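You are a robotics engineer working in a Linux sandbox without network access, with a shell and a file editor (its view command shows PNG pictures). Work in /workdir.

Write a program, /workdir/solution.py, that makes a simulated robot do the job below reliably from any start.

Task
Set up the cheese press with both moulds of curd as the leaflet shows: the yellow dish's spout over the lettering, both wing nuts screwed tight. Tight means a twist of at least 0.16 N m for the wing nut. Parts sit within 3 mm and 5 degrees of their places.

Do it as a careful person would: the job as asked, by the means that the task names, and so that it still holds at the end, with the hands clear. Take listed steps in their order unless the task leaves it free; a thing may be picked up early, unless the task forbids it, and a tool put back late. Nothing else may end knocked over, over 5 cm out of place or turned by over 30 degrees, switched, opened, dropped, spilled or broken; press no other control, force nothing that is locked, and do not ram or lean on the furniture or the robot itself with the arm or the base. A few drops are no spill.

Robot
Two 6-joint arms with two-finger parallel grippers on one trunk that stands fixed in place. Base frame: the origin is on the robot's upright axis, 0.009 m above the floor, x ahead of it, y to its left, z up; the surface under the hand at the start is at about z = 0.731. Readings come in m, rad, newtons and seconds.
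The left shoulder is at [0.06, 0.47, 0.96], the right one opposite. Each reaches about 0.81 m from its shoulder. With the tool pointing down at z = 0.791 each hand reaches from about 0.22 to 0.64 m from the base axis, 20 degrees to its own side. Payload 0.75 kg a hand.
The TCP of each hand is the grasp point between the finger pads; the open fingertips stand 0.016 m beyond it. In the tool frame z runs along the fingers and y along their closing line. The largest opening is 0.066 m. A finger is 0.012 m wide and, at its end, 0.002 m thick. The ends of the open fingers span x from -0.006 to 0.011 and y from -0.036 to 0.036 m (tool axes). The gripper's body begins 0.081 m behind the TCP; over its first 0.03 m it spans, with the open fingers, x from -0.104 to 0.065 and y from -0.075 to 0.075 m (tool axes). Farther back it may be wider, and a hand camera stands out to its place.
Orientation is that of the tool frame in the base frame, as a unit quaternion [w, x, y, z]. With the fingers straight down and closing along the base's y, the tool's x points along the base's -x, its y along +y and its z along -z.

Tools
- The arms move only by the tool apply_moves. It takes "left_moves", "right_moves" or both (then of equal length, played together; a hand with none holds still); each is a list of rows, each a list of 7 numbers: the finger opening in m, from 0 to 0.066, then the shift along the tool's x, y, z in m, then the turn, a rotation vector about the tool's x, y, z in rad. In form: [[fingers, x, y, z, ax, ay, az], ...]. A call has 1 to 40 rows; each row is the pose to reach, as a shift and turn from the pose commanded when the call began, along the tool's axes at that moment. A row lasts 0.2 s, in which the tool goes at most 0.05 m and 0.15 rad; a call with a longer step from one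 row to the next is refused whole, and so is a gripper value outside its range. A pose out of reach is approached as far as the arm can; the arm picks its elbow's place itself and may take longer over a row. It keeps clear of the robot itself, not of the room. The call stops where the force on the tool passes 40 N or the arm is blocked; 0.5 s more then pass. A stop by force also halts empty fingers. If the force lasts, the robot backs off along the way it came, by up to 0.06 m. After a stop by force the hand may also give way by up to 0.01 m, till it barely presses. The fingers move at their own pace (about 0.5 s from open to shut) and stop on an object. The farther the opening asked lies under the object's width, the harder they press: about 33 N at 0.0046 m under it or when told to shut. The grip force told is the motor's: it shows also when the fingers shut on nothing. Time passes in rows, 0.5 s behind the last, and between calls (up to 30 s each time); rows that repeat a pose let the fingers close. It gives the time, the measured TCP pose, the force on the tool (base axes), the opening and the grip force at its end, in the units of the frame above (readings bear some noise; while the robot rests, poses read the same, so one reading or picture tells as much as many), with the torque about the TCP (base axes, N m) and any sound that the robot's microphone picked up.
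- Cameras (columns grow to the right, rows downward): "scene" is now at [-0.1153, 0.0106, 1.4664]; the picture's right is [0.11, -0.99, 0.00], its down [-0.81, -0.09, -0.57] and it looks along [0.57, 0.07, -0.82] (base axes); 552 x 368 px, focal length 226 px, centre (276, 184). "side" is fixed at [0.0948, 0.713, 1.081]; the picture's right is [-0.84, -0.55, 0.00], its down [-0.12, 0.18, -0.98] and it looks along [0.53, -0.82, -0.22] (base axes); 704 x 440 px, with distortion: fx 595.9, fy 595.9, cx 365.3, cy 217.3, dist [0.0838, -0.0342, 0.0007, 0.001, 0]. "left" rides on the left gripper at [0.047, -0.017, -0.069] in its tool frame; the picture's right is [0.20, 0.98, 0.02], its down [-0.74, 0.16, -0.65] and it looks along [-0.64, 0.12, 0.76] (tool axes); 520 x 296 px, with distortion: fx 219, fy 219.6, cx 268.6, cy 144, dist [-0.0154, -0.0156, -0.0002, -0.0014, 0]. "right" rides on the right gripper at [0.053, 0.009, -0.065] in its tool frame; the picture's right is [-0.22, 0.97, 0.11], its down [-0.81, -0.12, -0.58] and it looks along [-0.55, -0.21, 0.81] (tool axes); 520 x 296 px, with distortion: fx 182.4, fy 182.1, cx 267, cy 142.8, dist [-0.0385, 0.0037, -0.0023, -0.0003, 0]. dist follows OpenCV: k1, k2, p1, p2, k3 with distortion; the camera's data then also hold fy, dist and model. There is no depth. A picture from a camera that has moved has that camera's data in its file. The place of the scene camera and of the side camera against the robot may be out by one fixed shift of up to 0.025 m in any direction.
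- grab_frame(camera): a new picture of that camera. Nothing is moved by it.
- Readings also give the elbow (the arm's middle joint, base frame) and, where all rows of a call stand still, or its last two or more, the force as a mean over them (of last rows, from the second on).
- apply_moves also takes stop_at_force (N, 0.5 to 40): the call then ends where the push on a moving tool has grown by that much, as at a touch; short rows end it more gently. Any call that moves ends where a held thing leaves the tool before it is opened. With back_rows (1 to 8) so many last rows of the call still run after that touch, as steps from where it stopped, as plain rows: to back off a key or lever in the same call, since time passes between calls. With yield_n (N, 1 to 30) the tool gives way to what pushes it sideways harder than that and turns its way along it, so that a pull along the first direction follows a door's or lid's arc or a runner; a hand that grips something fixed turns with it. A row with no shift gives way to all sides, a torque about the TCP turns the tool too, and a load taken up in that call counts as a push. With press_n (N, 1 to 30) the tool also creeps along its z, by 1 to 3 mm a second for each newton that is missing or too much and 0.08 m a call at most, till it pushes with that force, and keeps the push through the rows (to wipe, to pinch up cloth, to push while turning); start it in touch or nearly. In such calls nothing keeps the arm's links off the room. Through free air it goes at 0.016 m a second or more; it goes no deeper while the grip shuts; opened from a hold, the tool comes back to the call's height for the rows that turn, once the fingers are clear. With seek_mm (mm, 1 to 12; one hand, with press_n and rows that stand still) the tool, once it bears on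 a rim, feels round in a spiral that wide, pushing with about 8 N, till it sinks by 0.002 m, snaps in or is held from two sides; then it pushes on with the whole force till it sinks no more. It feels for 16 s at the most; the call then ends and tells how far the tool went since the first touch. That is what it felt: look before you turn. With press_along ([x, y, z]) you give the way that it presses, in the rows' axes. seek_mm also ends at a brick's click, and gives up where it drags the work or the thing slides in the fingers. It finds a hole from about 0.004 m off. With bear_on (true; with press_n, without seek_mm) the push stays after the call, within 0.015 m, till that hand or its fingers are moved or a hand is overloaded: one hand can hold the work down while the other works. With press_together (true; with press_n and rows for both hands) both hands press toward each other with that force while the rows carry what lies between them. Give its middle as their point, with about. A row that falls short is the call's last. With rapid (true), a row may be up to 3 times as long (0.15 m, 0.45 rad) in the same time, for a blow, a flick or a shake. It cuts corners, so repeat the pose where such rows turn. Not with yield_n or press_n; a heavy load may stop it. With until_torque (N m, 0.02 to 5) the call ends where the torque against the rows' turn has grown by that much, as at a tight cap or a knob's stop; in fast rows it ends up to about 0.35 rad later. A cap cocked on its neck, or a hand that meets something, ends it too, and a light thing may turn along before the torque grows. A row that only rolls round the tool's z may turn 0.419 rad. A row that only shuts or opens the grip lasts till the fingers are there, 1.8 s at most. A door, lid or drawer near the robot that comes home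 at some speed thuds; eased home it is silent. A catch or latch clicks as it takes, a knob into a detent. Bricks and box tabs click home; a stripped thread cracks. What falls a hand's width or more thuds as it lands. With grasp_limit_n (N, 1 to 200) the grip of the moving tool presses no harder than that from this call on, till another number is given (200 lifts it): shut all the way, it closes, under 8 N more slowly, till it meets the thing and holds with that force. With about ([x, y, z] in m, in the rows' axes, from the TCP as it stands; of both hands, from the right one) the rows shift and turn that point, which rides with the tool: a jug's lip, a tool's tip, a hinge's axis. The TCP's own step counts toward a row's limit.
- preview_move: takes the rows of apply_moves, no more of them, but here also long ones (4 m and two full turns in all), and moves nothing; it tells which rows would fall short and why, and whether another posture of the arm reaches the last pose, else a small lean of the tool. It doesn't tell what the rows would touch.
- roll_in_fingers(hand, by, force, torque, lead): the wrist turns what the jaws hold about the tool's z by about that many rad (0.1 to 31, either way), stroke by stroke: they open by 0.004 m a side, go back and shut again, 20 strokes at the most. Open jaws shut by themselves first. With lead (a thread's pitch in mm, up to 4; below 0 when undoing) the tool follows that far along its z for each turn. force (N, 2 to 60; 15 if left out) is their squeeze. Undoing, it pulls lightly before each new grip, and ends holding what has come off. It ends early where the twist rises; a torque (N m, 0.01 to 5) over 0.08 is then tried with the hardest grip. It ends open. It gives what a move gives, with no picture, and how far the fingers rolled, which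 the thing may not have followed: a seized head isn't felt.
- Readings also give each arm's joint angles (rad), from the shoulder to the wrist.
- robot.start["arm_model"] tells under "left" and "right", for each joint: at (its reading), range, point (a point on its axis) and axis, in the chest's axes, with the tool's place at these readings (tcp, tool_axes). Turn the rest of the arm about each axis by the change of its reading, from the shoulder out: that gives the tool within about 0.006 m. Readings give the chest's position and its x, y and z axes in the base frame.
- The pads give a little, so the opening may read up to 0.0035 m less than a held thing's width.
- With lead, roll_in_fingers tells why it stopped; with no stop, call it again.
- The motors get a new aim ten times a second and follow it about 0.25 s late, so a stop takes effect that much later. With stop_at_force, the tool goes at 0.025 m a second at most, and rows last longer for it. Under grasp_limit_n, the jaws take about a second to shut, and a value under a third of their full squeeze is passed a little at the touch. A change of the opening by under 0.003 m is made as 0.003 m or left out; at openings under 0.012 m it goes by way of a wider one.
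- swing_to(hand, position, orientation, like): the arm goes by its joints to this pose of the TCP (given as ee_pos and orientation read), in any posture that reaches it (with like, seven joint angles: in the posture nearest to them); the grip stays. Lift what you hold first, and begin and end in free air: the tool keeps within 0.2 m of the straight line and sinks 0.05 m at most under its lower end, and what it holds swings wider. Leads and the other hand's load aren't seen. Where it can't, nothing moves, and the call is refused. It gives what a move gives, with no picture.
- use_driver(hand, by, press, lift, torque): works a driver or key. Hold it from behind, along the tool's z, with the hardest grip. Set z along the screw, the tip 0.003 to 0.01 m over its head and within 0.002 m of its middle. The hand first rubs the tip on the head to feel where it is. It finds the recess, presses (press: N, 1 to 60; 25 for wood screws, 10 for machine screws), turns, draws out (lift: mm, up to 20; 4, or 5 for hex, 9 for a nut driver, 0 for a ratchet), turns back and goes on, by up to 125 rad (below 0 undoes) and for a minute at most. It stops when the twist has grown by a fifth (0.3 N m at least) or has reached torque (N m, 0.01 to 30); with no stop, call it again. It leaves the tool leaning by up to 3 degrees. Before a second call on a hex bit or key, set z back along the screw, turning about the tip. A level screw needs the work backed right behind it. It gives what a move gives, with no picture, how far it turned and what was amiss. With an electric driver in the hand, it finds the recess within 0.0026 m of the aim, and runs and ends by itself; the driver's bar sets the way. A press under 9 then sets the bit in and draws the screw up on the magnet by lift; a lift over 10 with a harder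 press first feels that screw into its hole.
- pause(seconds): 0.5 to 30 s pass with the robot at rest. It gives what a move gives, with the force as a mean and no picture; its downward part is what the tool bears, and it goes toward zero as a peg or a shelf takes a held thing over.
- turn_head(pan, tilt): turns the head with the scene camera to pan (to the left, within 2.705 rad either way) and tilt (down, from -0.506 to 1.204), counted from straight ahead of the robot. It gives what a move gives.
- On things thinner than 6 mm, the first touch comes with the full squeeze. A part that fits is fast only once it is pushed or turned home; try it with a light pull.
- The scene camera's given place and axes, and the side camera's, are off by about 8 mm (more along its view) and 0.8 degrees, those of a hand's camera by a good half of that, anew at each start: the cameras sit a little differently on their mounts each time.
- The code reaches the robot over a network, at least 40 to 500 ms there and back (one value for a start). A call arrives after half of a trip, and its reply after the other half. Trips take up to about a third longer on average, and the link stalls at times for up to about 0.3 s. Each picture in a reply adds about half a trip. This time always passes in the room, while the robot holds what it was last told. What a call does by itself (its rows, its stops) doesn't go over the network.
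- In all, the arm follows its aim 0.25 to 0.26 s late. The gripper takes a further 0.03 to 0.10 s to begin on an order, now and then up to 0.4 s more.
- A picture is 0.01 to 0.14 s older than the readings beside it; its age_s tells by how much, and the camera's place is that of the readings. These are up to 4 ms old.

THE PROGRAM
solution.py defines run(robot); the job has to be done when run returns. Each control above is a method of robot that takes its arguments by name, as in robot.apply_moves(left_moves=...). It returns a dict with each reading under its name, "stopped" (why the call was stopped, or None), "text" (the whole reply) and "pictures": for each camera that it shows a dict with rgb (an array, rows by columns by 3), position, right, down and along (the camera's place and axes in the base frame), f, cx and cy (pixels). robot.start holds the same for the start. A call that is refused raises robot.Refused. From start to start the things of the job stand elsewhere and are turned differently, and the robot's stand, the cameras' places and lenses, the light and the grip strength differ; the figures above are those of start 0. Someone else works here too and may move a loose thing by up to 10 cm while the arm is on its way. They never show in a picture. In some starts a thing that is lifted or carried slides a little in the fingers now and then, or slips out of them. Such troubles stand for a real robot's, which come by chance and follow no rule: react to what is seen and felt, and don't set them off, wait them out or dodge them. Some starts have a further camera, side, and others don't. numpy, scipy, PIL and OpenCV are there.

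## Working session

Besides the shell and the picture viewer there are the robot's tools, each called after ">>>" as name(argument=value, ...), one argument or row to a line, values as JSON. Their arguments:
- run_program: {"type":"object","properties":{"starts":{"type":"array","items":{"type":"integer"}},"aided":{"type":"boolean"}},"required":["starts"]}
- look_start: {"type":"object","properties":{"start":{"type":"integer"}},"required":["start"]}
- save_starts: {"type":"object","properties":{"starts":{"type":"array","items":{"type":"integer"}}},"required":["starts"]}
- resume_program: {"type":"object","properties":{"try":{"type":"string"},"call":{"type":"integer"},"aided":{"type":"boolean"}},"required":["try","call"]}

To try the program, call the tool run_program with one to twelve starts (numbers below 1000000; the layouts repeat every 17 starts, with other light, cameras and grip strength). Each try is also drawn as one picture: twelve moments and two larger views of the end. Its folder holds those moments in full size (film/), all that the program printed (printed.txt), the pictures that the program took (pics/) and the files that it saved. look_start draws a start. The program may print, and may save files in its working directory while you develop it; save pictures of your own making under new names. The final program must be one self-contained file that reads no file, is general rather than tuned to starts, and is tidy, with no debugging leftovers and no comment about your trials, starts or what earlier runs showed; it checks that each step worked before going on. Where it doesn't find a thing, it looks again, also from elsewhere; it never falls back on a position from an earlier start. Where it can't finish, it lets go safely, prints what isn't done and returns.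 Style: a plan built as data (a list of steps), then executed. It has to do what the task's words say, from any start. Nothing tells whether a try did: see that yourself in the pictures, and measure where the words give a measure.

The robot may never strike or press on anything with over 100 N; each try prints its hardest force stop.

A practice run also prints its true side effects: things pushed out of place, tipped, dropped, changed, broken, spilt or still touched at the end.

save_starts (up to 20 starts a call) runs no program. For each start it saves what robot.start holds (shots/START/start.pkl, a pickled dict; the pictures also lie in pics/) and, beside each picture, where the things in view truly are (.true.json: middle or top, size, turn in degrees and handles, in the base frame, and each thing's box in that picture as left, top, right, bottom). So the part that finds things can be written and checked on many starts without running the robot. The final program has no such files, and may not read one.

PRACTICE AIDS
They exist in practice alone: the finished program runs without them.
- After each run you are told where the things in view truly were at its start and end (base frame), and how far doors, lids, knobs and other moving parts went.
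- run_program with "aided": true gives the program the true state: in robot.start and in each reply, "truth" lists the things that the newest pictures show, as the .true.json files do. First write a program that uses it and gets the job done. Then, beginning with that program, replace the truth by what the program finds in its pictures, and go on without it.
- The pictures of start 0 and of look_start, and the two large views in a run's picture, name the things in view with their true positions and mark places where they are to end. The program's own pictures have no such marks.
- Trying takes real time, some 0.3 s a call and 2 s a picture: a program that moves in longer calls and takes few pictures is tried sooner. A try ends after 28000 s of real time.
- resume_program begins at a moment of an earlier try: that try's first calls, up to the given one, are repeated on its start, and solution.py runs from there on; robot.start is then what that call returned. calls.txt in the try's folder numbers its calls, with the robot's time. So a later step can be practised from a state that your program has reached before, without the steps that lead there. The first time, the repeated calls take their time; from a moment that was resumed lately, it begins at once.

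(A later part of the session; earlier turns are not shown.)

```bash
cd /workdir && cat src/45_planning.py src/50_eyes.py
```

```text
# ------------------------------------------------------------------- planning

# Where the pads may pinch each kind: x, y, z, turn of the tool, width, and a cost.
PINCHES = {
    "dish": [(x, y, z, turn + flip, 3, cost) for flip in (0, 180) for x, y, z, turn, cost in [
        (0, 40.6, 14, 0, 0), (-83, 0, 16, 90, 2.5), (83, 0, 16, 90, 2.5),
        *product((-30, 30), (-40.6, 40.6), [15], [0], [1])]],
    "mould": [(0, 0, 53, 0, 58, 0)],
    "follower": [(0, 0, 33, 0, 25, 0)],
    "beam": [(x, 0, 9, 0, 32, abs(x) / 12) for x in (0, -20, 20, -40, 40, -80, 80, -116, 116)],
    "nut": [(0, 0, 4, 0, 19, 0), (0, 0, 15, 90, 50, 3)],
}
MAKESHIFT_PINCHES = {
    "dish": [(x, y, 15, turn, 3, 3) for x, y, turn in product((-60, 60), (-40.6, 40.6), (0, 180))],
    "mould": [(0, 0, 35, 0, 58, 1), (0, 0, 18, 0, 58, 3)],
    "follower": [(0, 0, 43, 0, 25, 2), (0, 0, 7, 0, 51.4, 4)],
    "beam": [],
    "nut": [(18, 0, 16, turn, 3, 3) for turn in (0, 180)],
}
SYMMETRIES = {kind: np.array([pose(rz(angle * DEG)) for angle in range(0, 360, step)])
              for kind, step in dict(dish=360, mould=10, follower=10, beam=180, nut=180).items()}
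LEVERS = np.array([0.65, 0.65, 0.45, 0.22, 0.25, 0.1])    # farthest travel per radian of each joint
ABOVE_FINGERS = 14 * DEG    # how far over its middle a hand's picture is free of the fingers
HOVER = 0.04
NEVER = 1e3


@dataclass(eq=False)
class Grasp:
    """A way to hold a part: the tool's pose in the part's axes."""

    T: np.ndarray
    width: float
    cost: float = 0.0

    @property
    def opening(self):
        return min(OPEN, self.width + 0.013)


def grasps(part, makeshift):
    """Ways to hold a part; unless a makeshift will do, only those with which it can stand."""
    found, pinches, most = [], PINCHES[part.kind], 67.5
    cants = (0, -10, 10, -16, 16, -21, 21) if part.kind == "beam" else (0,)
    if makeshift:
        pinches, most, cants = pinches + MAKESHIFT_PINCHES[part.kind], 157.5, {*cants, -16, 16}
    for (*point, turn, width, cost), lean, cant in product(
            pinches, np.arange(-most, most + 1, 7.5), cants):
        R = rz(turn * DEG) @ rx(cant * DEG) @ ry(lean * DEG) @ FINGERS_DOWN
        grasp = Grasp(pose(R, np.array(point) * MM * part.gauge.scale - R @ PAD),
                      width * MM * part.gauge.scale, cost + (cant / 12) ** 2)
        hand = carried(grasp.T, hand_balls(grasp.opening))
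        rise = max(0, 0.5 * MM - (hand[:, 2] - hand[:, 3]).min())
        if rise < 6 * MM:
            grasp.T = shifted(grasp.T, rise * UP)
        elif not makeshift:
            continue
        body = carried(part.T @ grasp.T, GRIPPER_BALLS)
        if (part.distance(body[:, :3]) - body[:, 3]).min() > 2 * MM:
            found.append(grasp)
    return found


def cramp(q):
    """A cost that grows as joint readings near their limits."""
    room = leeway(q)
    cost = (np.maximum(0.4 - room, 0) / 0.2) ** 2 + (np.maximum(0.12 - room, 0) / 0.03) ** 2
    return np.where(room > 0.03, cost, NEVER)


@dataclass
class Transfer:
    """One arm takes a part with the tool at a pose, maybe only to set it down on the way."""

    arm: Arm
    grasp: Grasp
    tool: np.ndarray
    cost: float
    stopover: np.ndarray = None
    head_on: bool = False

    @property
    def lead(self):
        """The direction from which the hand comes: along the fingers, or from above."""
        _, closing, along = self.tool[:3, :3].T
        return -along if self.head_on else unit(UP - closing[2] * closing)


class Planner:
    """Chooses grasps, resting places, viewpoints and routes that the arms can manage."""

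    def __init__(self, scene, arms):
        self.scene, self.arms = scene, arms
        self.tried = []    # transfers that have not got the present step done

    def other(self, arm):
        return self.arms[arm is self.arms[0]]

    def strain(self, arm, tools, rise):
        """How awkward tool poses are for an arm, which must also reach a little above them."""
        raised = tools + pose(None, max(rise, 0.02) * UP) - np.eye(4)
        lean = np.arccos(np.clip(-tools[..., 2, 2], -1, 1))
        low = (tools[..., 2, :3] @ GRIPPER_BALLS[:, :3].T - GRIPPER_BALLS[:, 3]).min(-1)
        barred = (tools[..., 2, 3] + low < self.scene.table) | (np.abs(tools[..., 2, 1]) > 0.55)
        return ((lean / 0.7) ** 2 + NEVER * barred
                + np.maximum(cramp(arm.linkage.solve(tools)), cramp(arm.linkage.solve(raised))))

    def crowding(self, arm, tool, grasp, part, rise):
        """A cost that grows as the open hand, on its way down, comes near other things."""
        hand = carried(tool, hand_balls(grasp.opening))
        balls = np.r_[hand, hand + (0, 0, rise / 2, 0), hand + (0, 0, rise, 0),
                      link_balls(arm.linkage, arm.linkage.solve(tool))]
        gap = self.scene.gaps(balls, part, 0.014).min()
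        graze = max(2 * MM - gap, -MM - self.scene.heights(hand).min())
        return ((0.014 - gap) / 0.007) ** 2 + 10 * (graze > 0) if graze < 4 * MM else NEVER

    def hold(self, arm, grasp, part, poses, rise=HOVER):
        """The easiest way to have a grasp on the part at one of these poses: cost and tool."""
        tools = (np.array(poses)[:, None] @ SYMMETRIES[part.kind] @ grasp.T).reshape(-1, 4, 4)
        strains = self.strain(arm, tools, rise)
        best = NEVER, None
        for index in np.argsort(strains):
            if strains[index] >= best[0]:
                break
            cost = strains[index] + self.crowding(arm, tools[index], grasp, part, rise)
            if cost < best[0]:
                best = cost, tools[index]
        return best

    def dislike(self, arm, grasp):
        return grasp.cost + 0.8 * sum(
            move.arm is arm and (np.abs(twist(move.grasp.T, grasp.T)) < spread(0.015, 0.2)).all()
            for move in self.tried)

    def holds(self, ways, part, poses, rise=HOVER):
        found = {way: self.hold(*way, part, poses, rise) for way in ways}
        return {way: (self.dislike(*way) + cost, tool) for way, (cost, tool) in found.items()
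                if cost < NEVER}

    def transfer(self, part, goals, rise):
        """The next move of a part: to one of its goals, or to a place for a better grasp."""
        for makeshift in (False, True)[int(part.toppled):]:
            ways = list(product(self.arms, grasps(part, makeshift)))
            picks = self.holds(ways, part, [part.T], 0 if makeshift else HOVER)
            places = self.holds(ways, part, goals, rise)
            options = [Transfer(*way, tool, cost + places[way][0])
                       for way, (cost, tool) in picks.items() if way in places]
            if picks and places and min((option.cost for option in options), default=NEVER) > 7:
                options += islice(self.relays(part, picks, places), 20)
            if options:
                best = min(options, key=lambda option: option.cost)
                self.tried.append(replace(best, head_on=makeshift))
                return self.tried[-1]
        self.scene.lose(part)
        raise Setback(f"no arm can get at the {part.kind}")

    def resting_places(self, part):
        """Free, level places in front of the robot where the part can stand, or lie if toppled."""
        scene, places = self.scene, []
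        rests = [pose(rz(angle * DEG)) for angle in range(0, 360 // len(SYMMETRIES[part.kind]), 20)]
        if part.toppled:
            turn, height, _ = TOPPLED[part.kind][0]
            rests += [pose(rz(angle * DEG) @ rx(turn * DEG), UP * height * MM * scene.gauge.scale)
                      for angle in range(0, 360, 30)]
        front = scene.board.spot(0, -BOARD[1], 0)[0] - 0.13
        for x, y, rest in product(np.arange(max(front, 0.29), 0.63, 0.025),
                                  np.arange(-0.4, 0.41, 0.04), rests):
            shadow = part.posed(shifted(rest, (x, y, 0))).world(part.shape.points[::3])
            floor = scene.floor(shadow)
            if np.ptp(floor) < 3 * MM and shadow[:, 0].min() > PLATFORM[0] + 0.04:
                if scene.gaps(np.c_[shadow[:, :2], floor + 0.015, 0 * floor], part).min() > 0.02:
                    places.append(shifted(rest, (x, y, floor.max())))
        return np.array(places).reshape(-1, 4, 4)

    def relays(self, part, picks, places):
        spots = self.resting_places(part)
        variants = spots[:, None] @ SYMMETRIES[part.kind]

        def ranked(holds):
            ways = sorted(holds, key=lambda way: holds[way][0])[:1440 // variants.shape[1]]
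            return ways, np.array([
                holds[arm, grasp][0] + self.strain(arm, variants @ grasp.T, HOVER).min(1)
                for arm, grasp in ways])

        def easiest(holds, ways, costs, spot):
            tried = [(way, *self.hold(*way, part, [spot]))
                     for way in (ways[index] for index in np.argsort(costs)[:4])]
            return min(((way[1].cost + holds[way][0] + cost, way) for way, cost, _ in tried),
                       key=lambda entry: entry[0])

        (takers, taking), (setters, setting) = ranked(picks), ranked(places)
        for index in np.argsort(taking.min(0) + setting.min(0))[:600]:
            first, way = easiest(picks, takers, taking[:, index], spots[index])
            second, _ = easiest(places, setters, setting[:, index], spots[index])
            if first + second < NEVER:
                yield Transfer(*way, picks[way][1], first + second + 5, spots[index])

    def clearance(self, arm):
        """A function that tells how far the arm and its load stay from all else."""
        hand, other = hand_balls(max(arm.opening, arm.stance().width)), self.other(arm).balls()
        if arm.load:
            rim = apply(arm.hold, arm.load.shape.points[::2] * self.scene.gauge.scale)
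            hand = np.r_[hand, np.insert(rim, 3, 0, axis=1)]

        def gap(q):
            balls = np.r_[carried(arm.linkage.true_pose(q), hand), link_balls(arm.linkage, q)]
            apart = cdist(balls[:, :3], other[:, :3]) - balls[:, 3:] - other[:, 3]
            return min(self.scene.gaps(balls, arm.load).min(), self.scene.heights(balls).min(),
                       apart.min() - 0.02)

        return gap

    def way_out(self, arm):
        """The direction in which to lift the load: up, or on a slant if something overhangs."""
        gap = self.clearance(arm)
        least = min(0, gap(arm.q)) - 2 * MM

        def trouble(way):
            path = arm.linkage.solve(np.array(line(arm.T, shifted(arm.T, HOVER * way), 0.005, 1)))
            scraping = sum(max(0, least - gap(q)) if leeway(q) > -0.05 else 0.2 * MM for q in path)
            return scraping - 0.004 * way[2]

        return min([UP, *(rz(azimuth * DEG) @ ry(slant * DEG) @ UP
                          for slant, azimuth in product((40, 70), range(0, 360, 30)))], key=trouble)

    def route(self, arm, goal):
        """Joint readings to pass through on a short and clear way to the goal."""
        gap, start, risks = self.clearance(arm), arm.q, {}
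        least = min(0.009, gap(start), gap(goal)) - 3 * MM

        def detours(q):
            T = arm.linkage.true_pose(q)
            outward = rz(arm.linkage.bearing(T[:3, 3]))[:, 0]
            found = np.r_[
                arm.linkage.solve(np.array([
                    shifted(T, up * UP - back * outward)
                    for up, back in product((0.05, 0.1, 0.16, 0.23), (0, 0.07, 0.16))])),
                q - np.outer((0.2, 0.4), (0, 1, 0, 0, 0, 0))]
            return [q, *found[leeway(found) > 0.03]]

        def length(path):
            return norm(np.diff(path, axis=0) * LEVERS).sum()

        def risk(*leg):
            key = np.array(leg).tobytes()
            if key not in risks:
                risks[key] = 0
                samples = np.linspace(*leg, int(length(leg) / 0.015) + 1)
                for q in np.r_[samples[4::5], samples]:
                    room = gap(q)
                    if room < least:
                        risks[key] = NEVER
                        break
                    risks[key] += 0.3 * max(0, 1 - room / 0.03) ** 2
            return risks[key]

        best, chosen = NEVER, None
        for path in sorted(([start, *vias, goal] for vias in product(detours(start), detours(goal))),
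                           key=length):
            cost = length(path)
            for index in (0, 2, 1):
                cost += risk(*path[index:index + 2]) if cost < best else 0
            if cost < best:
                best, chosen = cost, path
        if chosen is None:
            raise Setback(f"no clear way for the {arm.side} arm")
        return chosen

    def viewpoint(self, arm, target, distances, cost):
        """Joint readings for a look at a point; cost tells how poor a pose of the camera is."""
        cameras = np.array([
            pose(rz(azimuth * DEG) @ rx(-(90 + dip) * DEG) @ rz(roll * DEG), target)
            @ pose(rx(-ABOVE_FINGERS), -distance * UP) for azimuth, dip, roll, distance
            in product(range(0, 360, 20), (22, 38, 55), (-70, -35, 0, 35, 70), distances)])
        q, gap = arm.linkage.solve(cameras @ inv(arm.linkage.mount)), self.clearance(arm)
        efforts = 0.3 * cramp(q) + 0.5 * norm((q - arm.q) * LEVERS)
        found = {}
        for index in np.argsort(efforts + 20 * norm(cameras[:, :3, 3] - target)):
            if len(found) < 90 and leeway(q[index]) > 0.1 and gap(q[index]) > 0.022:
                found[index] = efforts[index] + cost(cameras[index])
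        if not found:
            raise Setback(f"the {arm.side} arm finds no place to look from")
        return q[min(found, key=found.get)]
# -------------------------------------------------------------------- looking

# Poses of the right hand about its shoulder, mirrored for the left one:
# distance, bearing, height, and the tool's lean, roll and lean aside.
PARK = (0.32, -25, 1.03, 0, 0, 0)
SURVEY = [(0.42, -5, 0.99, 0, 5, 0), (0.55, 3, 0.98, 10, 70, 0), (0.60, 24, 1.0, 25, 145, 0),
          (0.50, 42, 1.0, 10, 60, -20), (0.34, 25, 0.99, 15, -25, 0), (0.53, 45, 1.0, 0, -45, 0),
          (0.62, 43, 1.0, 30, -135, 0), (0.48, -3, 1.0, 0, -155, 0), (0.48, 15, 0.99, 0, -80, 20)]


def station(arm, distance, bearing, height, lean, roll, aside):
    mirror = -SIDES[arm.side] * DEG
    point = arm.linkage.shoulder * [1, 1, 0] + rz(mirror * bearing) @ (distance, 0, height)
    return arm.joints(arm.linkage.reaching(point, lean * DEG, mirror * roll, mirror * aside))


def put_back(poses):
    for body, T in poses.items():
        body.T = T


class Eyes:
    """Takes pictures and keeps the scene up to date."""

    def __init__(self, machine, arms):
        self.machine, self.arms = machine, arms
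        self.scene = self.head = None    # head is the survey's picture from the head
        self.blanks = {}    # per arm a view with nothing hidden but its own fingers

    def hide_arms(self, view, own=None, arms=None):
        for arm in arms or self.arms:
            stance = arm.stance()
            for slab in finger_slabs(stance.width):
                view.hide_hull(apply(stance.T, slab))
            if arm is not own:
                view.hide_balls(stance.balls())
        return view

    def overview(self):
        view = View(self.machine.picture("scene"))
        if self.head is not None:
            view.T = self.head.T
        return self.hide_arms(view)

    def view(self, arm):
        view = HandView(self.machine.picture(arm.side), arm.stance())
        view.T = view.expected()
        return self.hide_arms(view, arm)

    def tour(self, arm):
        views = []
        for stop in SURVEY:
            arm.swing(station(arm, *stop))
            self.machine.call("pause", seconds=0.5)
            views.append(HandView(self.machine.picture(arm.side), arm.stance()))
        arm.swing(station(arm, *PARK))
        arm.linkage.mount = camera_mount(views)
        for view in views:
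            view.T = view.expected()
            for slab in finger_slabs(view.stance.width):
                view.hide_hull(apply(view.stance.T, slab))
        self.blanks[arm] = views[0]
        return views

    def survey(self, pan):
        """Find the press and its parts, and calibrate the cameras and arms against them."""
        for arm in self.arms:
            arm.linkage.errors = np.zeros(Linkage.size)
            arm.follow(arm.q + np.linspace(0, 1, 5)[1:, None] * [0, -0.22, 0.1, 0, 0.1, 0])
        for arm in self.arms:
            arm.swing(station(arm, *PARK))
        self.machine.call("turn_head", pan=pan, tilt=0.82)
        overview = self.overview()
        scene = Scene(*find_press(overview))
        views = []
        for arm in self.arms:
            views += self.tour(arm)
            scene.align(views[-len(SURVEY):])
        scene.calibrate(overview, views, COARSE)
        if likeness(views, [scene.base]) < 0.4:
            raise Setback("cannot find the base of the press")
        scene.find_leaflet([overview])
        for kind in KINDS:
            scene.parts += filter(None, [scene.search(kind, [overview, *views], scene.area())])
        scene.calibrate(overview, views, FINE)
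        self.scene, self.head = scene, overview
        return [overview, *views]

    def locate(self, arm, part, slack, guesses=()):
        """Fit one part to a hand's picture, if need be from other poses; tell the likeness."""
        view, others = self.view(arm), [other for other in self.scene.parts if other is not part]
        jolts = [rz(angle * DEG)[:, 0] * 5 * MM for angle in range(0, 360, 60)]
        best = -1
        for T in [part.T, *guesses, *(shifted(part.T, jolt) for jolt in jolts)]:
            for blurs in (MEDIUM, COARSE) if best < CLEAR else ():
                guess = part.posed(T)
                adjust([view], [guess], [anchor(guess, slack)], blurs, others)
                score = likeness([view], [guess], others)
                if score > best + 0.03:
                    best, part.T = score, guess.T
        return best

    def inspect(self, arms, part):
        """Fit a part and the press to the hands' pictures, as the first hand places them."""
        scene, views = self.scene, [self.view(arm) for arm in arms]
        ties = [anchor(view, WAVERING) for view in views[1:]]
        before = {body: body.T for body in [*views, *scene.parts]}
        best, fitted = 0.3, None
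        for blurs in (MEDIUM, (16, 12, *COARSE)):
            score = scene.fit_press(views, blurs, [part], ties) if best < 0.6 else 0
            if score > best + 0.03:
                best, fitted = score, {body: body.T for body in before}
            put_back(before)
        if fitted is None:
            raise Setback("the press is no longer where it was")
        put_back(fitted)
        if arms[0].load is part:
            arms[0].hold = inv(arms[0].T) @ part.T
        return likeness(views, [part], scene.parts)

    def doubt(self, arm, helper, part, guide):
        """A function that tells how ill the helper's camera places a part against its guide."""
        prior = np.diag(spread(3 * MM, 0.01) ** -2)
        lever = (part.shape.foot ** 2).sum(1).mean()
        weights = np.r_[1, 1, 0.7, 0, 0, lever * (part.kind in KEYED)]

        def information(view):
            own, other = (view.information(thing, self.scene.parts, part.at) + prior
                          for thing in (part, guide))
            return own @ np.linalg.solve(own + other, other)

        def cost(camera):
            view = self.hide_arms(self.blanks[helper].moved(camera), arms=[arm])
            return 2 * np.log(weights @ np.diag(inv(known + information(view))))

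        known = information(self.view(arm))
        return cost
```

```bash
cd /workdir && cat src/62_searching.py src/65_screwing.py exp/full.py exp/drop.py exp/harness.py build.py
```

```text
# ------------------------------------------------------------------ searching

class Searcher:
    """Notices what has moved or is missing, and looks for it from new places."""

    def __init__(self, hands):
        self.hands, self.eyes, self.scene = hands, hands.eyes, hands.scene
        self.lookouts = []    # where the cameras have looked from so far
        self.sought = []    # the kinds that the last search did not find

    def glimpses(self, target, count, distances=(0.26, 0.32, 0.4), part=None):
        """Pictures of a place from new directions: from above, or where a part there shows best."""
        hands, scene, views = self.hands, self.scene, []
        arm = hands.arms[int(target[1] < 0)]

        def cost(camera):
            sameness = sum(3 * np.exp(-(norm(camera[:3, 3] - lookout) / distances[0] / 0.6) ** 2)
                           for lookout in self.lookouts[-12:])
            if part is None:
                return sameness + 5 * camera[2, 2]
            shown = self.eyes.blanks[arm].moved(camera).outline(part, scene.parts)[3].sum()
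            return sameness - 10 * np.log(shown + 1)

        for _ in range(count):
            with suppress(Setback):
                hands.park(hands.planner.other(arm))
                view = hands.look_at(arm, target, distances, cost)
                adjust([view], [scene.board, *scene.parts], [anchor(view, WAVERING)], FINE, scene.parts)
                views.append(view)
                self.lookouts.append(view.at)
        return views

    def read_lettering(self, views):
        """Take the base to face away if its near face, seen closely, bears no lettering."""
        base = self.scene.base
        if not self.scene.lettering(views) > 0.2:
            close = self.hands.look_at(
                self.hands.arms[int(base.at[1] < 0)], base.spot(0, -64, 15), (0.17, 0.22, 0.3),
                lambda camera: -20 * camera[:3, 2] @ base.T[:3, 1])
            if self.scene.lettering([close]) < 0.08:
                base.T = base.T @ pose(rz(np.pi))

    def has_changed(self, overview, part):
        """Whether the head, which saw the part well at the survey, no longer sees it there."""
        earlier, blockers = self.eyes.head.moved(overview.T), self.scene.parts
        earlier.clear &= overview.clear
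        then = likeness([earlier], [part], blockers)
        return then > 0.35 and likeness([overview], [part], blockers) < 0.45 * then

    def find_press(self, overview):
        """Follow the press if the head sees it clearly better at another place."""
        scene, base = self.scene, self.scene.base
        before = {part: part.T for part in scene.parts}
        turns = [Part("base", pose(rz(heading(base.T) + angle * DEG)), scene.gauge)
                 for angle in range(-40, 41, 2)]
        sweep = Sweep([overview], around(base.at, 0.14), level(scene.board.at[2]), 4 * MM)
        best, found = likeness([overview], scene.seated.values(), scene.parts) + 0.2, before
        for guess in [base, *sweep.best(turns, 5)]:
            scene.move_press(guess.T)
            score = scene.fit_press([overview], FINE)
            if score > best:
                best, found = score, {part: part.T for part in scene.parts}
            put_back(before)
        if found is not before:
            put_back(found)
            scene.fit_press(self.glimpses(base.at, 2), COARSE)

    def examine(self, guesses, views):
        """Look closely at the likeliest places; give each part found there, with its certainty."""
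        scene, visited = self.scene, []
        for guess in guesses:
            if len(visited) < 3 and all(norm(guess.middle - place) > 0.05 for place in visited):
                visited.append(guess.middle)
                close = self.glimpses(guess.middle, 3, (0.15, 0.19, 0.24, 0.32), guess)
                swarm = Swarm(scene, close + views[:5], guess.kind, guess.middle, 0.03)
                part = swarm.guesses([guess])[0]
                yield likeness(swarm.views[:3], [part], scene.parts) - CONVINCING[part.kind], part

    def search_near(self, kind, overview, place):
        scene = self.scene
        views = [overview, *self.glimpses(np.r_[place[:2], scene.board.at[2]], 4)]
        swarm = Swarm(scene, views, kind, place, 0.19)
        return self.examine((guess for guess in swarm.guesses() if scene.may_rest(guess)
                             and likeness(swarm.views, [guess], scene.parts) > CONVINCING[kind] / 2), views)

    def search_table(self, kind, overview):
        scene, views = self.scene, [overview]
        for y, x in product((0.42, 0.15, -0.15, -0.42), (0.38, 0.62)):
            views += self.glimpses(scene.board.at * (0, 0.5, 1) + (x, y, 0), 2)
        guesses = [scene.search(kind, views, scene.area() + (-0.08, 0.08), rests)
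                   for rests in (RESTS, TOPPLED)]
        return self.examine(filter(None, guesses), [overview])

    def sightings(self, kind, overview):
        if kind in self.scene.last_seen:
            yield from self.search_near(kind, overview, self.scene.last_seen[kind])
        yield from self.search_table(kind, overview)
        yield from self.search_near(kind, overview, self.scene.base.at)

    def look_for(self, kind, overview):
        """Search till a part of this kind is clearly seen; failing that, take the likeliest."""
        best, found = -0.1, None
        for certainty, part in self.sightings(kind, overview):
            if certainty > best:
                best, found = certainty, part
            if best > 0.06:
                break
        if found:
            self.scene.lay_flat(found)
            self.scene.parts.append(found)

    def take_stock(self, thorough):
        """Bring the scene up to date; if thorough, the arms get out of the picture first."""
        scene = self.scene
        if thorough:
            self.hands.park_both()
        overview = self.eyes.overview()
        if thorough:
            self.find_press(overview)
        for part in scene.loose():
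            if self.has_changed(overview, part):
                scene.lose(part)
        for kind in scene.missing():
            if thorough or kind not in self.sought:
                self.look_for(kind, overview)
        self.sought = scene.missing()
# ------------------------------------------------------------------- screwing

PITCH = 1.25 * MM
TIGHT = 0.2    # rise of the twist, in N m, at which a stroke ends
SPARE = 15 * DEG    # by how much the arc that the tool needs exceeds one stroke
# Places of the pads at a nut: millimetres out from the stud and up from the nut's foot.
WING_TIPS, ONE_WING, OVER_WINGS = np.array([(0, 16), (17, 15), (0, 36)])


def at_nut(nut, lean, angle, pinch):
    R = rz(angle) @ ry(lean) @ FINGERS_DOWN
    return pose(R, nut.at + rz(angle) @ (np.copysign(pinch[0], lean), 0, pinch[1]) * MM - R @ PAD)


class Spanner:
    """One arm that turns one nut about its stud, stroke by stroke, with a fixed lean.

    An upright tool makes half turns, holding the wings' tips. One that has to lean to
    reach the stud makes quarter turns, and pinches one wing on every other stroke.
    """

    def __init__(self, hands, nut):
        self.hands, self.eyes, self.scene, self.nut = hands, hands.eyes, hands.scene, nut
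        cost, self.arm, self.lean, self.stroke, low = min(self.options(), key=lambda way: way[0])
        if cost >= NEVER:
            raise Setback("no arm can turn the nut")
        self.end, self.high = low + SPARE / 2, low + self.stroke + SPARE
        self.angle = self.home = None

    def options(self):
        angles = np.arange(0, 360, 5) * DEG
        for arm, lean in product(self.hands.arms, np.arange(-55, 56, 5) * DEG):
            beyond = rz(arm.linkage.bearing(self.nut.at))[:, 0] * 8 * MM - 8 * MM * UP
            tools = np.array([shifted(at_nut(self.nut, lean, angle, WING_TIPS), beyond)
                              for angle in angles])
            costs = self.hands.planner.strain(arm, tools, 0.03)
            for index in np.flatnonzero(costs < NEVER):
                balls = np.r_[carried(tools[index], GRIPPER_BALLS),
                              link_balls(arm.linkage, arm.linkage.solve(tools[index]))]
                costs[index] += NEVER * (self.scene.gaps(balls).min() < 0.008)
            for stroke, toil in ((np.pi, 0), (np.pi / 2, 4)):
                count = round((stroke + SPARE) / angles[1]) + 1
                worst = np.max([np.roll(costs, -index) for index in range(count)], 0)
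                yield worst.min() + toil, arm, lean, stroke, angles[worst.argmin()]

    def tool(self, angle, pinch):
        return at_nut(self.nut, self.lean, angle, pinch)

    def next_grip(self):
        """The angle and pinch from which the wings allow the longest stroke."""
        across = heading(self.nut.T) + np.pi / 2
        angle = self.high - (self.high - across) % self.stroke
        return angle, WING_TIPS if abs(wrap(angle - across, np.pi)) < 0.1 else ONE_WING

    def hover(self):
        """Rise and turn back to where the next stroke begins."""
        angle, _ = self.next_grip()
        tools = line(self.arm.T, self.tool(self.angle, OVER_WINGS), 0.01, 0.1)
        tools += [self.tool(between, OVER_WINGS) for between in
                  np.linspace(self.angle, angle, int(abs(angle - self.angle) / 0.13) + 2)[1:]]
        self.arm.follow(self.arm.joints(np.array(tools)))
        self.angle = angle

    def look(self):
        """Find the nut and its wings; tell how far it stands over the beam."""
        nut, scene = self.nut, self.scene
        nut.T = before = pose(righted(nut.T), nut.at)
        guesses = [nut.T @ pose(rz(angle * DEG)) for angle in range(30, 180, 30)]
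        seen, found = self.eyes.locate(self.arm, nut, ON_STUD, guesses), nut.T
        if seen < 0.4:
            nut.T = before
            if self.eyes.inspect([self.arm], nut) < 0.2:
                scene.lose(nut)
            raise Setback("lost sight of the nut")
        scene.move_press(shifted(scene.base.T, twist(before, found)[:3] * (1, 1, 0)))
        nut.T = found
        self.eyes.inspect([self.arm], nut)
        return scene.seated["beam", 0].local(nut.at)[2] - BEAM_TOP * MM

    def approach(self):
        self.hands.park(self.hands.planner.other(self.arm))
        self.arm.opening, (self.angle, _) = OPEN, self.next_grip()
        self.hands.go(self.arm, self.arm.joints(self.tool(self.angle, OVER_WINGS)))
        self.look()
        self.home = self.nut.at

    def take(self):
        """Grip the wings; tell whether the fingers have met them."""
        angle, pinch = self.next_grip()
        if abs(angle - self.angle) > SPARE:
            self.hover()
        self.angle = angle
        self.arm.reach(self.tool(angle, pinch), 3.5 * MM)
        return self.arm.grip(0) > MM

    def turn(self):
        """Make one stroke, easing the press back to its place; tell if the twist stopped it."""
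        arm, nut, start, by = self.arm, self.nut, self.arm.T, self.angle - self.end
        drift = np.clip(0.7 * (self.home - nut.at), -2.5 * MM, 2.5 * MM)
        drift[2] = -PITCH * by / (2 * np.pi)
        tools = [shifted(turned(start, rz(-share * by), nut.at), share * drift)
                 for share in np.linspace(0, 1, int(by / 0.1) + 2)[1:]]
        try:
            arm.follow(arm.joints(np.array(tools)), free=False, until_torque=TIGHT)
            resisted = False
        except Stopped as stop:
            resisted = "torque" in str(stop)
        by = np.pi / 2 - wrap(heading(arm.T) - heading(start) + np.pi / 2)
        self.angle -= by
        nut.T = nut.T @ pose(rz(-by))
        return resisted

    def tighten(self):
        """Turn the nut till it is down on the beam and has stopped three strokes running."""
        self.approach()
        stops = 0
        for _ in range(50):
            gripped, start = self.take(), self.angle
            resisted = gripped and self.turn()
            stops = resisted + stops * (start - self.angle < 25 * DEG)
            self.arm.grip(OPEN)
            self.hover()
            if self.look() < 6.5 * MM and stops >= 3:
                return
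        raise Setback("the nut does not get tight")
def run(robot):
    J=begin(robot); trace(); J=J or Job(REC); t0=time.time()
    att=Job.attempt
    def attempt(s,step):
        note(REC.n,'#### ',step.words,'clock',s.eyes.machine.readings['clock'],'cpu %.0f real %.0f'%(time.process_time(),time.time()-t0)); att(s,step); dump(s,f'state{REC.n}.pkl')
    Job.attempt=attempt
    rec=Hands.recover
    def recover(s):
        import traceback,sys; e=sys.exc_info()[1]; note(REC.n,'SETBACK',repr(e),[f'{f.name}:{f.lineno}' for f in traceback.extract_tb(e.__traceback__) if f.name!='f'][2:]); rec(s)
    Hands.recover=recover
    turn=Spanner.turn; look=Spanner.look
    def tturn(s):
        a=s.angle; w=s.arm.stance().width*1e3; r=turn(s); note(REC.n,'turn %s lean %.0f w %.1f by %.0f'%(s.arm.side,s.lean/DEG,w,(a-s.angle)/DEG),r); return r
    def tlook(s):
        g=look(s); t=truth('nut'); b=truth('base') or truth('beam')
        if t and b: t=min(t,key=lambda t:norm(t[0]-s.nut.at)); note(REC.n,'gap %.1f'%(g*1e3),t[0],'rel %d'%((t[1]-b[0][1])%180))
        else: note(REC.n,'gap %.1f rel %d'%(g*1e3,(heading(s.nut.T)-heading(s.scene.base.T))/DEG%180))
        return g
    Spanner.turn=tturn; Spanner.look=tlook
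    lose=Scene.lose
    Scene.lose=lambda s,p:(note(REC.n,'LOST',p.kind,p.at*1e3),lose(s,p))
    conf=Searcher.look_for
    def tconf(s,kind,o):
        n=len(s.scene.parts); conf(s,kind,o)
        for p in s.scene.parts[n:]: note(REC.n,'FOUND',p.kind,p.spot(*MID[p.kind])*1e3,round(tilt(p.T)/DEG),'press',s.scene.base.local(p.middle)*1e3)
    Searcher.look_for=tconf
    gs=Swarm.guesses
    def tgs(s,*a):
        r=gs(s,*a); k=s.part.kind; known=[p.spot(*MID[k]) for p in s.scene.parts if p.kind==k]; t=[t for t in truth(k) if all(norm(c-t[0])>.02 for c in known)]
        note(REC.n,'SEARCH',k,len(s.views),[(int(norm(p.spot(*MID[k])-t[0][0])*1e3) if t else None,round(tilt(p.T)/DEG),round(likeness(s.views[:3 if a else 9],[p],s.scene.parts),2)) for p in r[:1]],t)
        for i,v in enumerate(s.views[:3]): snap(v,r[:1],'s%d'%i)
        return r
    Swarm.guesses=tgs
    if DROP:
        rng=np.random.default_rng(int(abs(REC.start['left_ee_pos'][0]+REC.start['left_force'][0])*1e5)+DROP); trav=Arm.travel; last=Counter()
        def travel(s,route):
            if s.load and s.load.kind in DROPS and last[s.load.kind]<=2*sum(k==s.load.kind for k,_ in J.hands.scene.seated)+(rng.random()<.4):
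                last[s.load.kind]+=1; L=np.r_[0,np.cumsum(norm(np.diff(route,axis=0)*LEVERS))]; d=rng.uniform(.05,.9)*L[-1]
                trav(s,[*np.array(route)[L<d],np.array([np.interp(d,L,c) for c in np.array(route).T])]); note(REC.n,'DROP',s.load.kind,J.hands.scene.base.local(s.load.at)*1e3)
                with suppress(Setback): s.grip(s.stance().width+.012)
                raise Stopped('test drop')
            trav(s,route)
        Arm.travel=travel
    let=Scene.lettering
    def tlet(s,v): r=let(s,v); note(REC.n,'lettering %.2f'%r); return r
    Scene.lettering=tlet
    plan=[p for p in build_plan() if p.action not in os.environ.get('SKIP',SKIP)]
    print('undone',[p.words for p in J.execute(plan)][:1]); note(REC.n,'#### end cpu %.0f real %.0f'%(time.process_time(),time.time()-t0))
SKIP=''; DROP=0
SKIP='tighten'; DROP=1
import builtins
def print(*a,**k):
    if 'test drop' not in str(a[0]): builtins.print(*a,**k)
DROPS='mould follower beam nut'; ATTEMPTS=7
import pickle,os,time
np.set_printoptions(precision=1,suppress=True,linewidth=200,legacy='1.25')
NAMES={'whey dish':'dish','filled curd mould':'mould','wooden follower':'follower','press beam':'beam','wing nut':'nut','cheese press base':'base','press parts board':'board'}
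MID=dict(dish=(0,-14.75,12),mould=(0,0,35),follower=(0,0,25),beam=(0,0,10),nut=(0,0,12),base=(0,0,87),board=(0,0,-2))
class Rec:
    def __init__(s,robot): s.r=robot; s.n=0; s.start=robot.start; s.Refused=robot.Refused; s.truth=robot.start.get('truth'); s.log=open('log.txt','w'); s.tape=open('tape.pkl','wb'); s.keep(s.start)
    def keep(s,r): pickle.dump((s.n,dict(r,pictures={c:{k:v for k,v in p.items() if k!='rgb'} for c,p in (r.get('pictures') or {}).items()})),s.tape); s.tape.flush()
    def __getattr__(s,name):
        def f(**k):
            s.n+=1; r=getattr(s.r,name)(**k); s.truth=r.get('truth',s.truth); s.keep(r)
            if name!='grab_frame':
                h=k.get('hand') or ('left' if 'left_moves' in k else 'right')
                print(s.n,name,h,{a:(len(b) if 'moves' in a else b) for a,b in k.items() if a not in('hand','like','orientation','position')},*[r.get(a) for a in('clock','stopped',h+'_ee_pos',h+'_force',h+'_moment',h+'_grip_width',h+'_grasp_force')],[l for l in r['text'].split('\n') if not l.startswith(('left','right','chest','head','clock'))],file=s.log,flush=True)
            return r
        return f
class Pick(pickle.Pickler):
    def persistent_id(s,o):
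        if isinstance(o,Rec): return 'robot'
        if (isinstance(o,type) or type(o).__name__=='function') and globals().get(o.__name__) is o and o.__module__==Rec.__module__: return o.__name__
        if isinstance(o,Shape): return ('shape',[k for k in SHAPES if SHAPES[k] is o][0])
class Unpick(pickle.Unpickler):
    def persistent_load(s,i): return REC if i=='robot' else SHAPES[i[1]] if isinstance(i,tuple) else globals()[i]
def dump(o,path):
    with open(path,'wb') as f: Pick(f).dump(o)
def checkpoint(state):
    dump(state,f'state{REC.n}.pkl'); print('checkpoint',REC.n)
def begin(robot):
    """returns the restored state when resuming, else None"""
    global REC; REC=Rec(robot)
    if robot.start.get('clock',1)>0:
        run,n=open('/workdir/tmp/resume.txt').read().split(); REC.n=int(n)
        return Unpick(open(f'/workdir/runs/{run}/state{n}.pkl','rb')).load()
def truth(kind): return [(t['centre'],t['yaw'],t['tilt']) for t in REC.truth or [] if NAMES.get(t['name'])==kind]
def draw(view,parts,z=2,gam=0.8):
    im=cv2.resize((255*(view.image/255)**gam).astype(np.uint8),None,fx=z,fy=z,interpolation=cv2.INTER_CUBIC)
    for p in parts:
        L,uv,t,w=view.outline(p,parts)
        for u,tt in zip(uv,t):
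            a=((u+.5)*z-.5)*16; cv2.line(im,tuple((a-tt*10).astype(int).tolist()),tuple((a+tt*10).astype(int).tolist()),(0,255,255),1,cv2.LINE_AA,4)
    return im
def snap(view,parts,name=''): cv2.imwrite(f'v{REC.n:04d}{name}.jpg',draw(view,parts)[...,::-1])
def trace():
    """print and snap what the eyes fit"""
    import builtins; F=open('trace.txt','w'); globals()['note']=print=lambda *a,**k:builtins.print(*a,file=F,flush=True)
    LAST=[]; old_view=Eyes.view
    def view(s,arm): v=old_view(s,arm); LAST.append(v); return v
    Eyes.view=view
    def tr(p):
        t=truth(p.kind); c=p.spot(*MID[p.kind])
        if not t: return 'no truth'
        t=min(t,key=lambda t:norm(t[0]-c)); b=truth('base'); o=f'err {(c-t[0])*1e3} tilt {tilt(p.T)/DEG:.1f}/{t[2]}'
        return o
    def wrapf(cls,name,after):
        old=getattr(cls,name)
        def f(s,*a,**k):
            r=old(s,*a,**k); after(s,r,*a,**k); return r
        setattr(cls,name,f)
    def loc(s,r,arm,part,*a,**k):
        print(REC.n,'locate',part.kind,round(r,2),tr(part),'w %.1f'%(arm.stance().width*1e3),('pad',part.local(apply(arm.T,PAD))*1e3) if arm.load else '',flush=True); snap(LAST[-1],[part]); LAST.clear()
    def ins(s,r,arms,part,*a,**k):
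        b=s.scene.base; print(REC.n,'inspect',part.kind,round(r,2),b.local(part.at)*1e3,'%.1f'%(wrap(heading(part.T)-heading(b.T),np.pi)/DEG),tr(part),'| base',tr(b).split(' tilt')[0],flush=True)
        for i,v in enumerate(LAST[-len(arms):]): snap(v,list({part,*s.scene.seated.values()}),'ab'[i])
        LAST.clear()
    wrapf(Eyes,'locate',loc); wrapf(Eyes,'inspect',ins)
    wrapf(Planner,'transfer',lambda s,t,part,*a:print(REC.n,'== transfer',part.kind,t.arm.side,'pad',apply(t.grasp.T,PAD)*1e3,'lean %.0f cant %.0f cost %.1f'%(180-tilt(t.tool)/DEG,np.arcsin(t.tool[2,1])/DEG,t.cost),'' if t.stopover is None else t.stopover[:3,3]*1e3,flush=True))
"""build.py [extra files...]: concatenates src/*.py (+ extras, for experiments) into solution.py"""
import sys,glob
text=''.join(open(f).read().rstrip('\n')+'\n\n\n' for f in sorted(glob.glob('/workdir/src/*.py'))+sys.argv[1:]).rstrip('\n')+'\n'
compile(text,'solution.py','exec'); open('/workdir/solution.py','w').write(text); print(text.count('\n'),'lines')
```

```bash
cd /workdir && for s in 44; do echo "=== $s"; grep -E "DROP|SETBACK|FOUND|transfer|####" runs/034_start$s/trace.txt | cut -c1-190; done
```

```text
=== 44
0 ####  find the press and its parts clock 0.0 cpu 0 real 0
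62 ####  put the dish on the base, spout over the lettering clock 74.6 cpu 55 real 178
63 == transfer dish left pad [ 29.1 -39.3  14.5] lean 8 cant 0 cost 3.2 
90 ####  stand the left mould in the dish clock 145.7 cpu 58 real 264
91 == transfer mould right pad [ 0.   0.  51.4] lean 30 cant 0 cost 1.8 
103 DROP mould [-31.6 -11.9 112.4]
104 SETBACK Stopped('test drop') ['fit:1992', 'insert:1956', 'carry:1928', 'go:1854', 'travel:2486']
107 ####  stand the left mould in the dish clock 177.3 cpu 60 real 300
125 FOUND mould [498.2  89.9 830.6] 114 press [-59.5  18.3  80. ]
125 == transfer mould right pad [ 0.   0.  51.4] lean 39 cant 5 cost 5.5 
196 SETBACK Setback('the mould does not go in') ['fit:1992', 'insert:1965']
205 ####  stand the left mould in the dish clock 407.2 cpu 110 real 642
208 == transfer mould left pad [ 0.   0.  51.4] lean 9 cant 3 cost 0.2 
235 ####  stand the right mould in the dish clock 462.3 cpu 116 real 713
236 == transfer mould right pad [ 0.   0.  51.4] lean 15 cant 2 cost 1.4 
247 DROP mould [100.    6.8 257.9]
248 SETBACK Stopped('test drop') ['fit:1992', 'insert:1956', 'carry:1928', 'go:1854', 'travel:2486']
251 ####  stand the right mould in the dish clock 494.2 cpu 118 real 749
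268 FOUND mould [ 554.1 -125.7  782.1] 91 press [169.7  49.   29.8]
285 FOUND nut [ 640.1 -125.   764.7] 0 press [179.3 137.4  11.6]
285 == transfer mould right pad [ 0.   0.  51.4] lean 33 cant 30 cost 8.9 [290.  -80.  769.2]
296 DROP mould [188.2 -13.  118.4]
297 SETBACK Stopped('test drop') ['fit:1996', 'set_down:1938', 'carry:1928', 'go:1854', 'travel:2486']
300 ####  stand the right mould in the dish clock 669.1 cpu 169 real 951
391 FOUND mould [ 572.3 -114.3  781.2] 90 press [160.3  69.1  28.9]
407 FOUND nut [ 640.3 -124.3  764.7] 0 press [178.6 137.6  11.6]
407 == transfer mould right pad [ 0.   0.  51.4] lean 21 cant 15 cost 9.6 [290.  -80.  769.2]
422 == transfer mould right pad [ 0.   0.  51.4] lean 38 cant 0 cost 2.8 
450 ####  put a follower on the left curd clock 1180.9 cpu 294 real 1416
451 == transfer follower left pad [ 0.  0. 32.] lean 7 cant -0 cost 0.5 
463 DROP follower [-225.4  136.1  125.2]
464 SETBACK Stopped('test drop') ['fit:1992', 'insert:1956', 'carry:1928', 'go:1854', 'travel:2486']
467 ####  put a follower on the left curd clock 1211.4 cpu 296 real 1438
485 FOUND follower [524.2 182.8 772.6] 108 press [-150.3   54.5   19.8]
485 == transfer follower left pad [ 0.  0. 32.] lean 8 cant 0 cost 0.5 
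557 SETBACK Setback('the follower does not go in') ['fit:1992', 'insert:1965']
565 ####  put a follower on the left curd clock 1415.3 cpu 327 real 1664
567 == transfer follower left pad [ 0.  0. 32.] lean 22 cant 0 cost 1.2 
637 SETBACK Setback('the follower does not go in') ['fit:1992', 'insert:1965']
641 DROP follower [-136.9   -0.3  226.5]
645 ####  put a follower on the left curd clock 1535.0 cpu 335 real 1823
661 FOUND follower [498.7 260.1 772.9] 111 press [-232.1   38.3   21.3]
661 == transfer follower left pad [ 0.  0. 32.] lean 37 cant 22 cost 6.5 
729 SETBACK Setback('the follower does not go in') ['fit:1992', 'insert:1965']
739 ####  put a follower on the left curd clock 1734.1 cpu 378 real 2058
741 == transfer follower left pad [ 0.  0. 32.] lean 23 cant 3 cost 1.3 
810 SETBACK Setback('the follower does not go in') ['fit:1992', 'insert:1965']
818 ####  put a follower on the left curd clock 1855.1 cpu 388 real 2220
820 == transfer follower left pad [ 0.  0. 32.] lean 7 cant 0 cost 2.1 
891 SETBACK Setback('the follower does not go in') ['fit:1992', 'insert:1965']
899 ####  put a follower on the left curd clock 1976.4 cpu 397 real 2390
901 == transfer follower left pad [ 0.  0. 32.] lean 7 cant 0 cost 2.1 
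973 SETBACK Setback('the follower does not go in') ['fit:1992', 'insert:1965']
982 #### end cpu 407 real 2598
```

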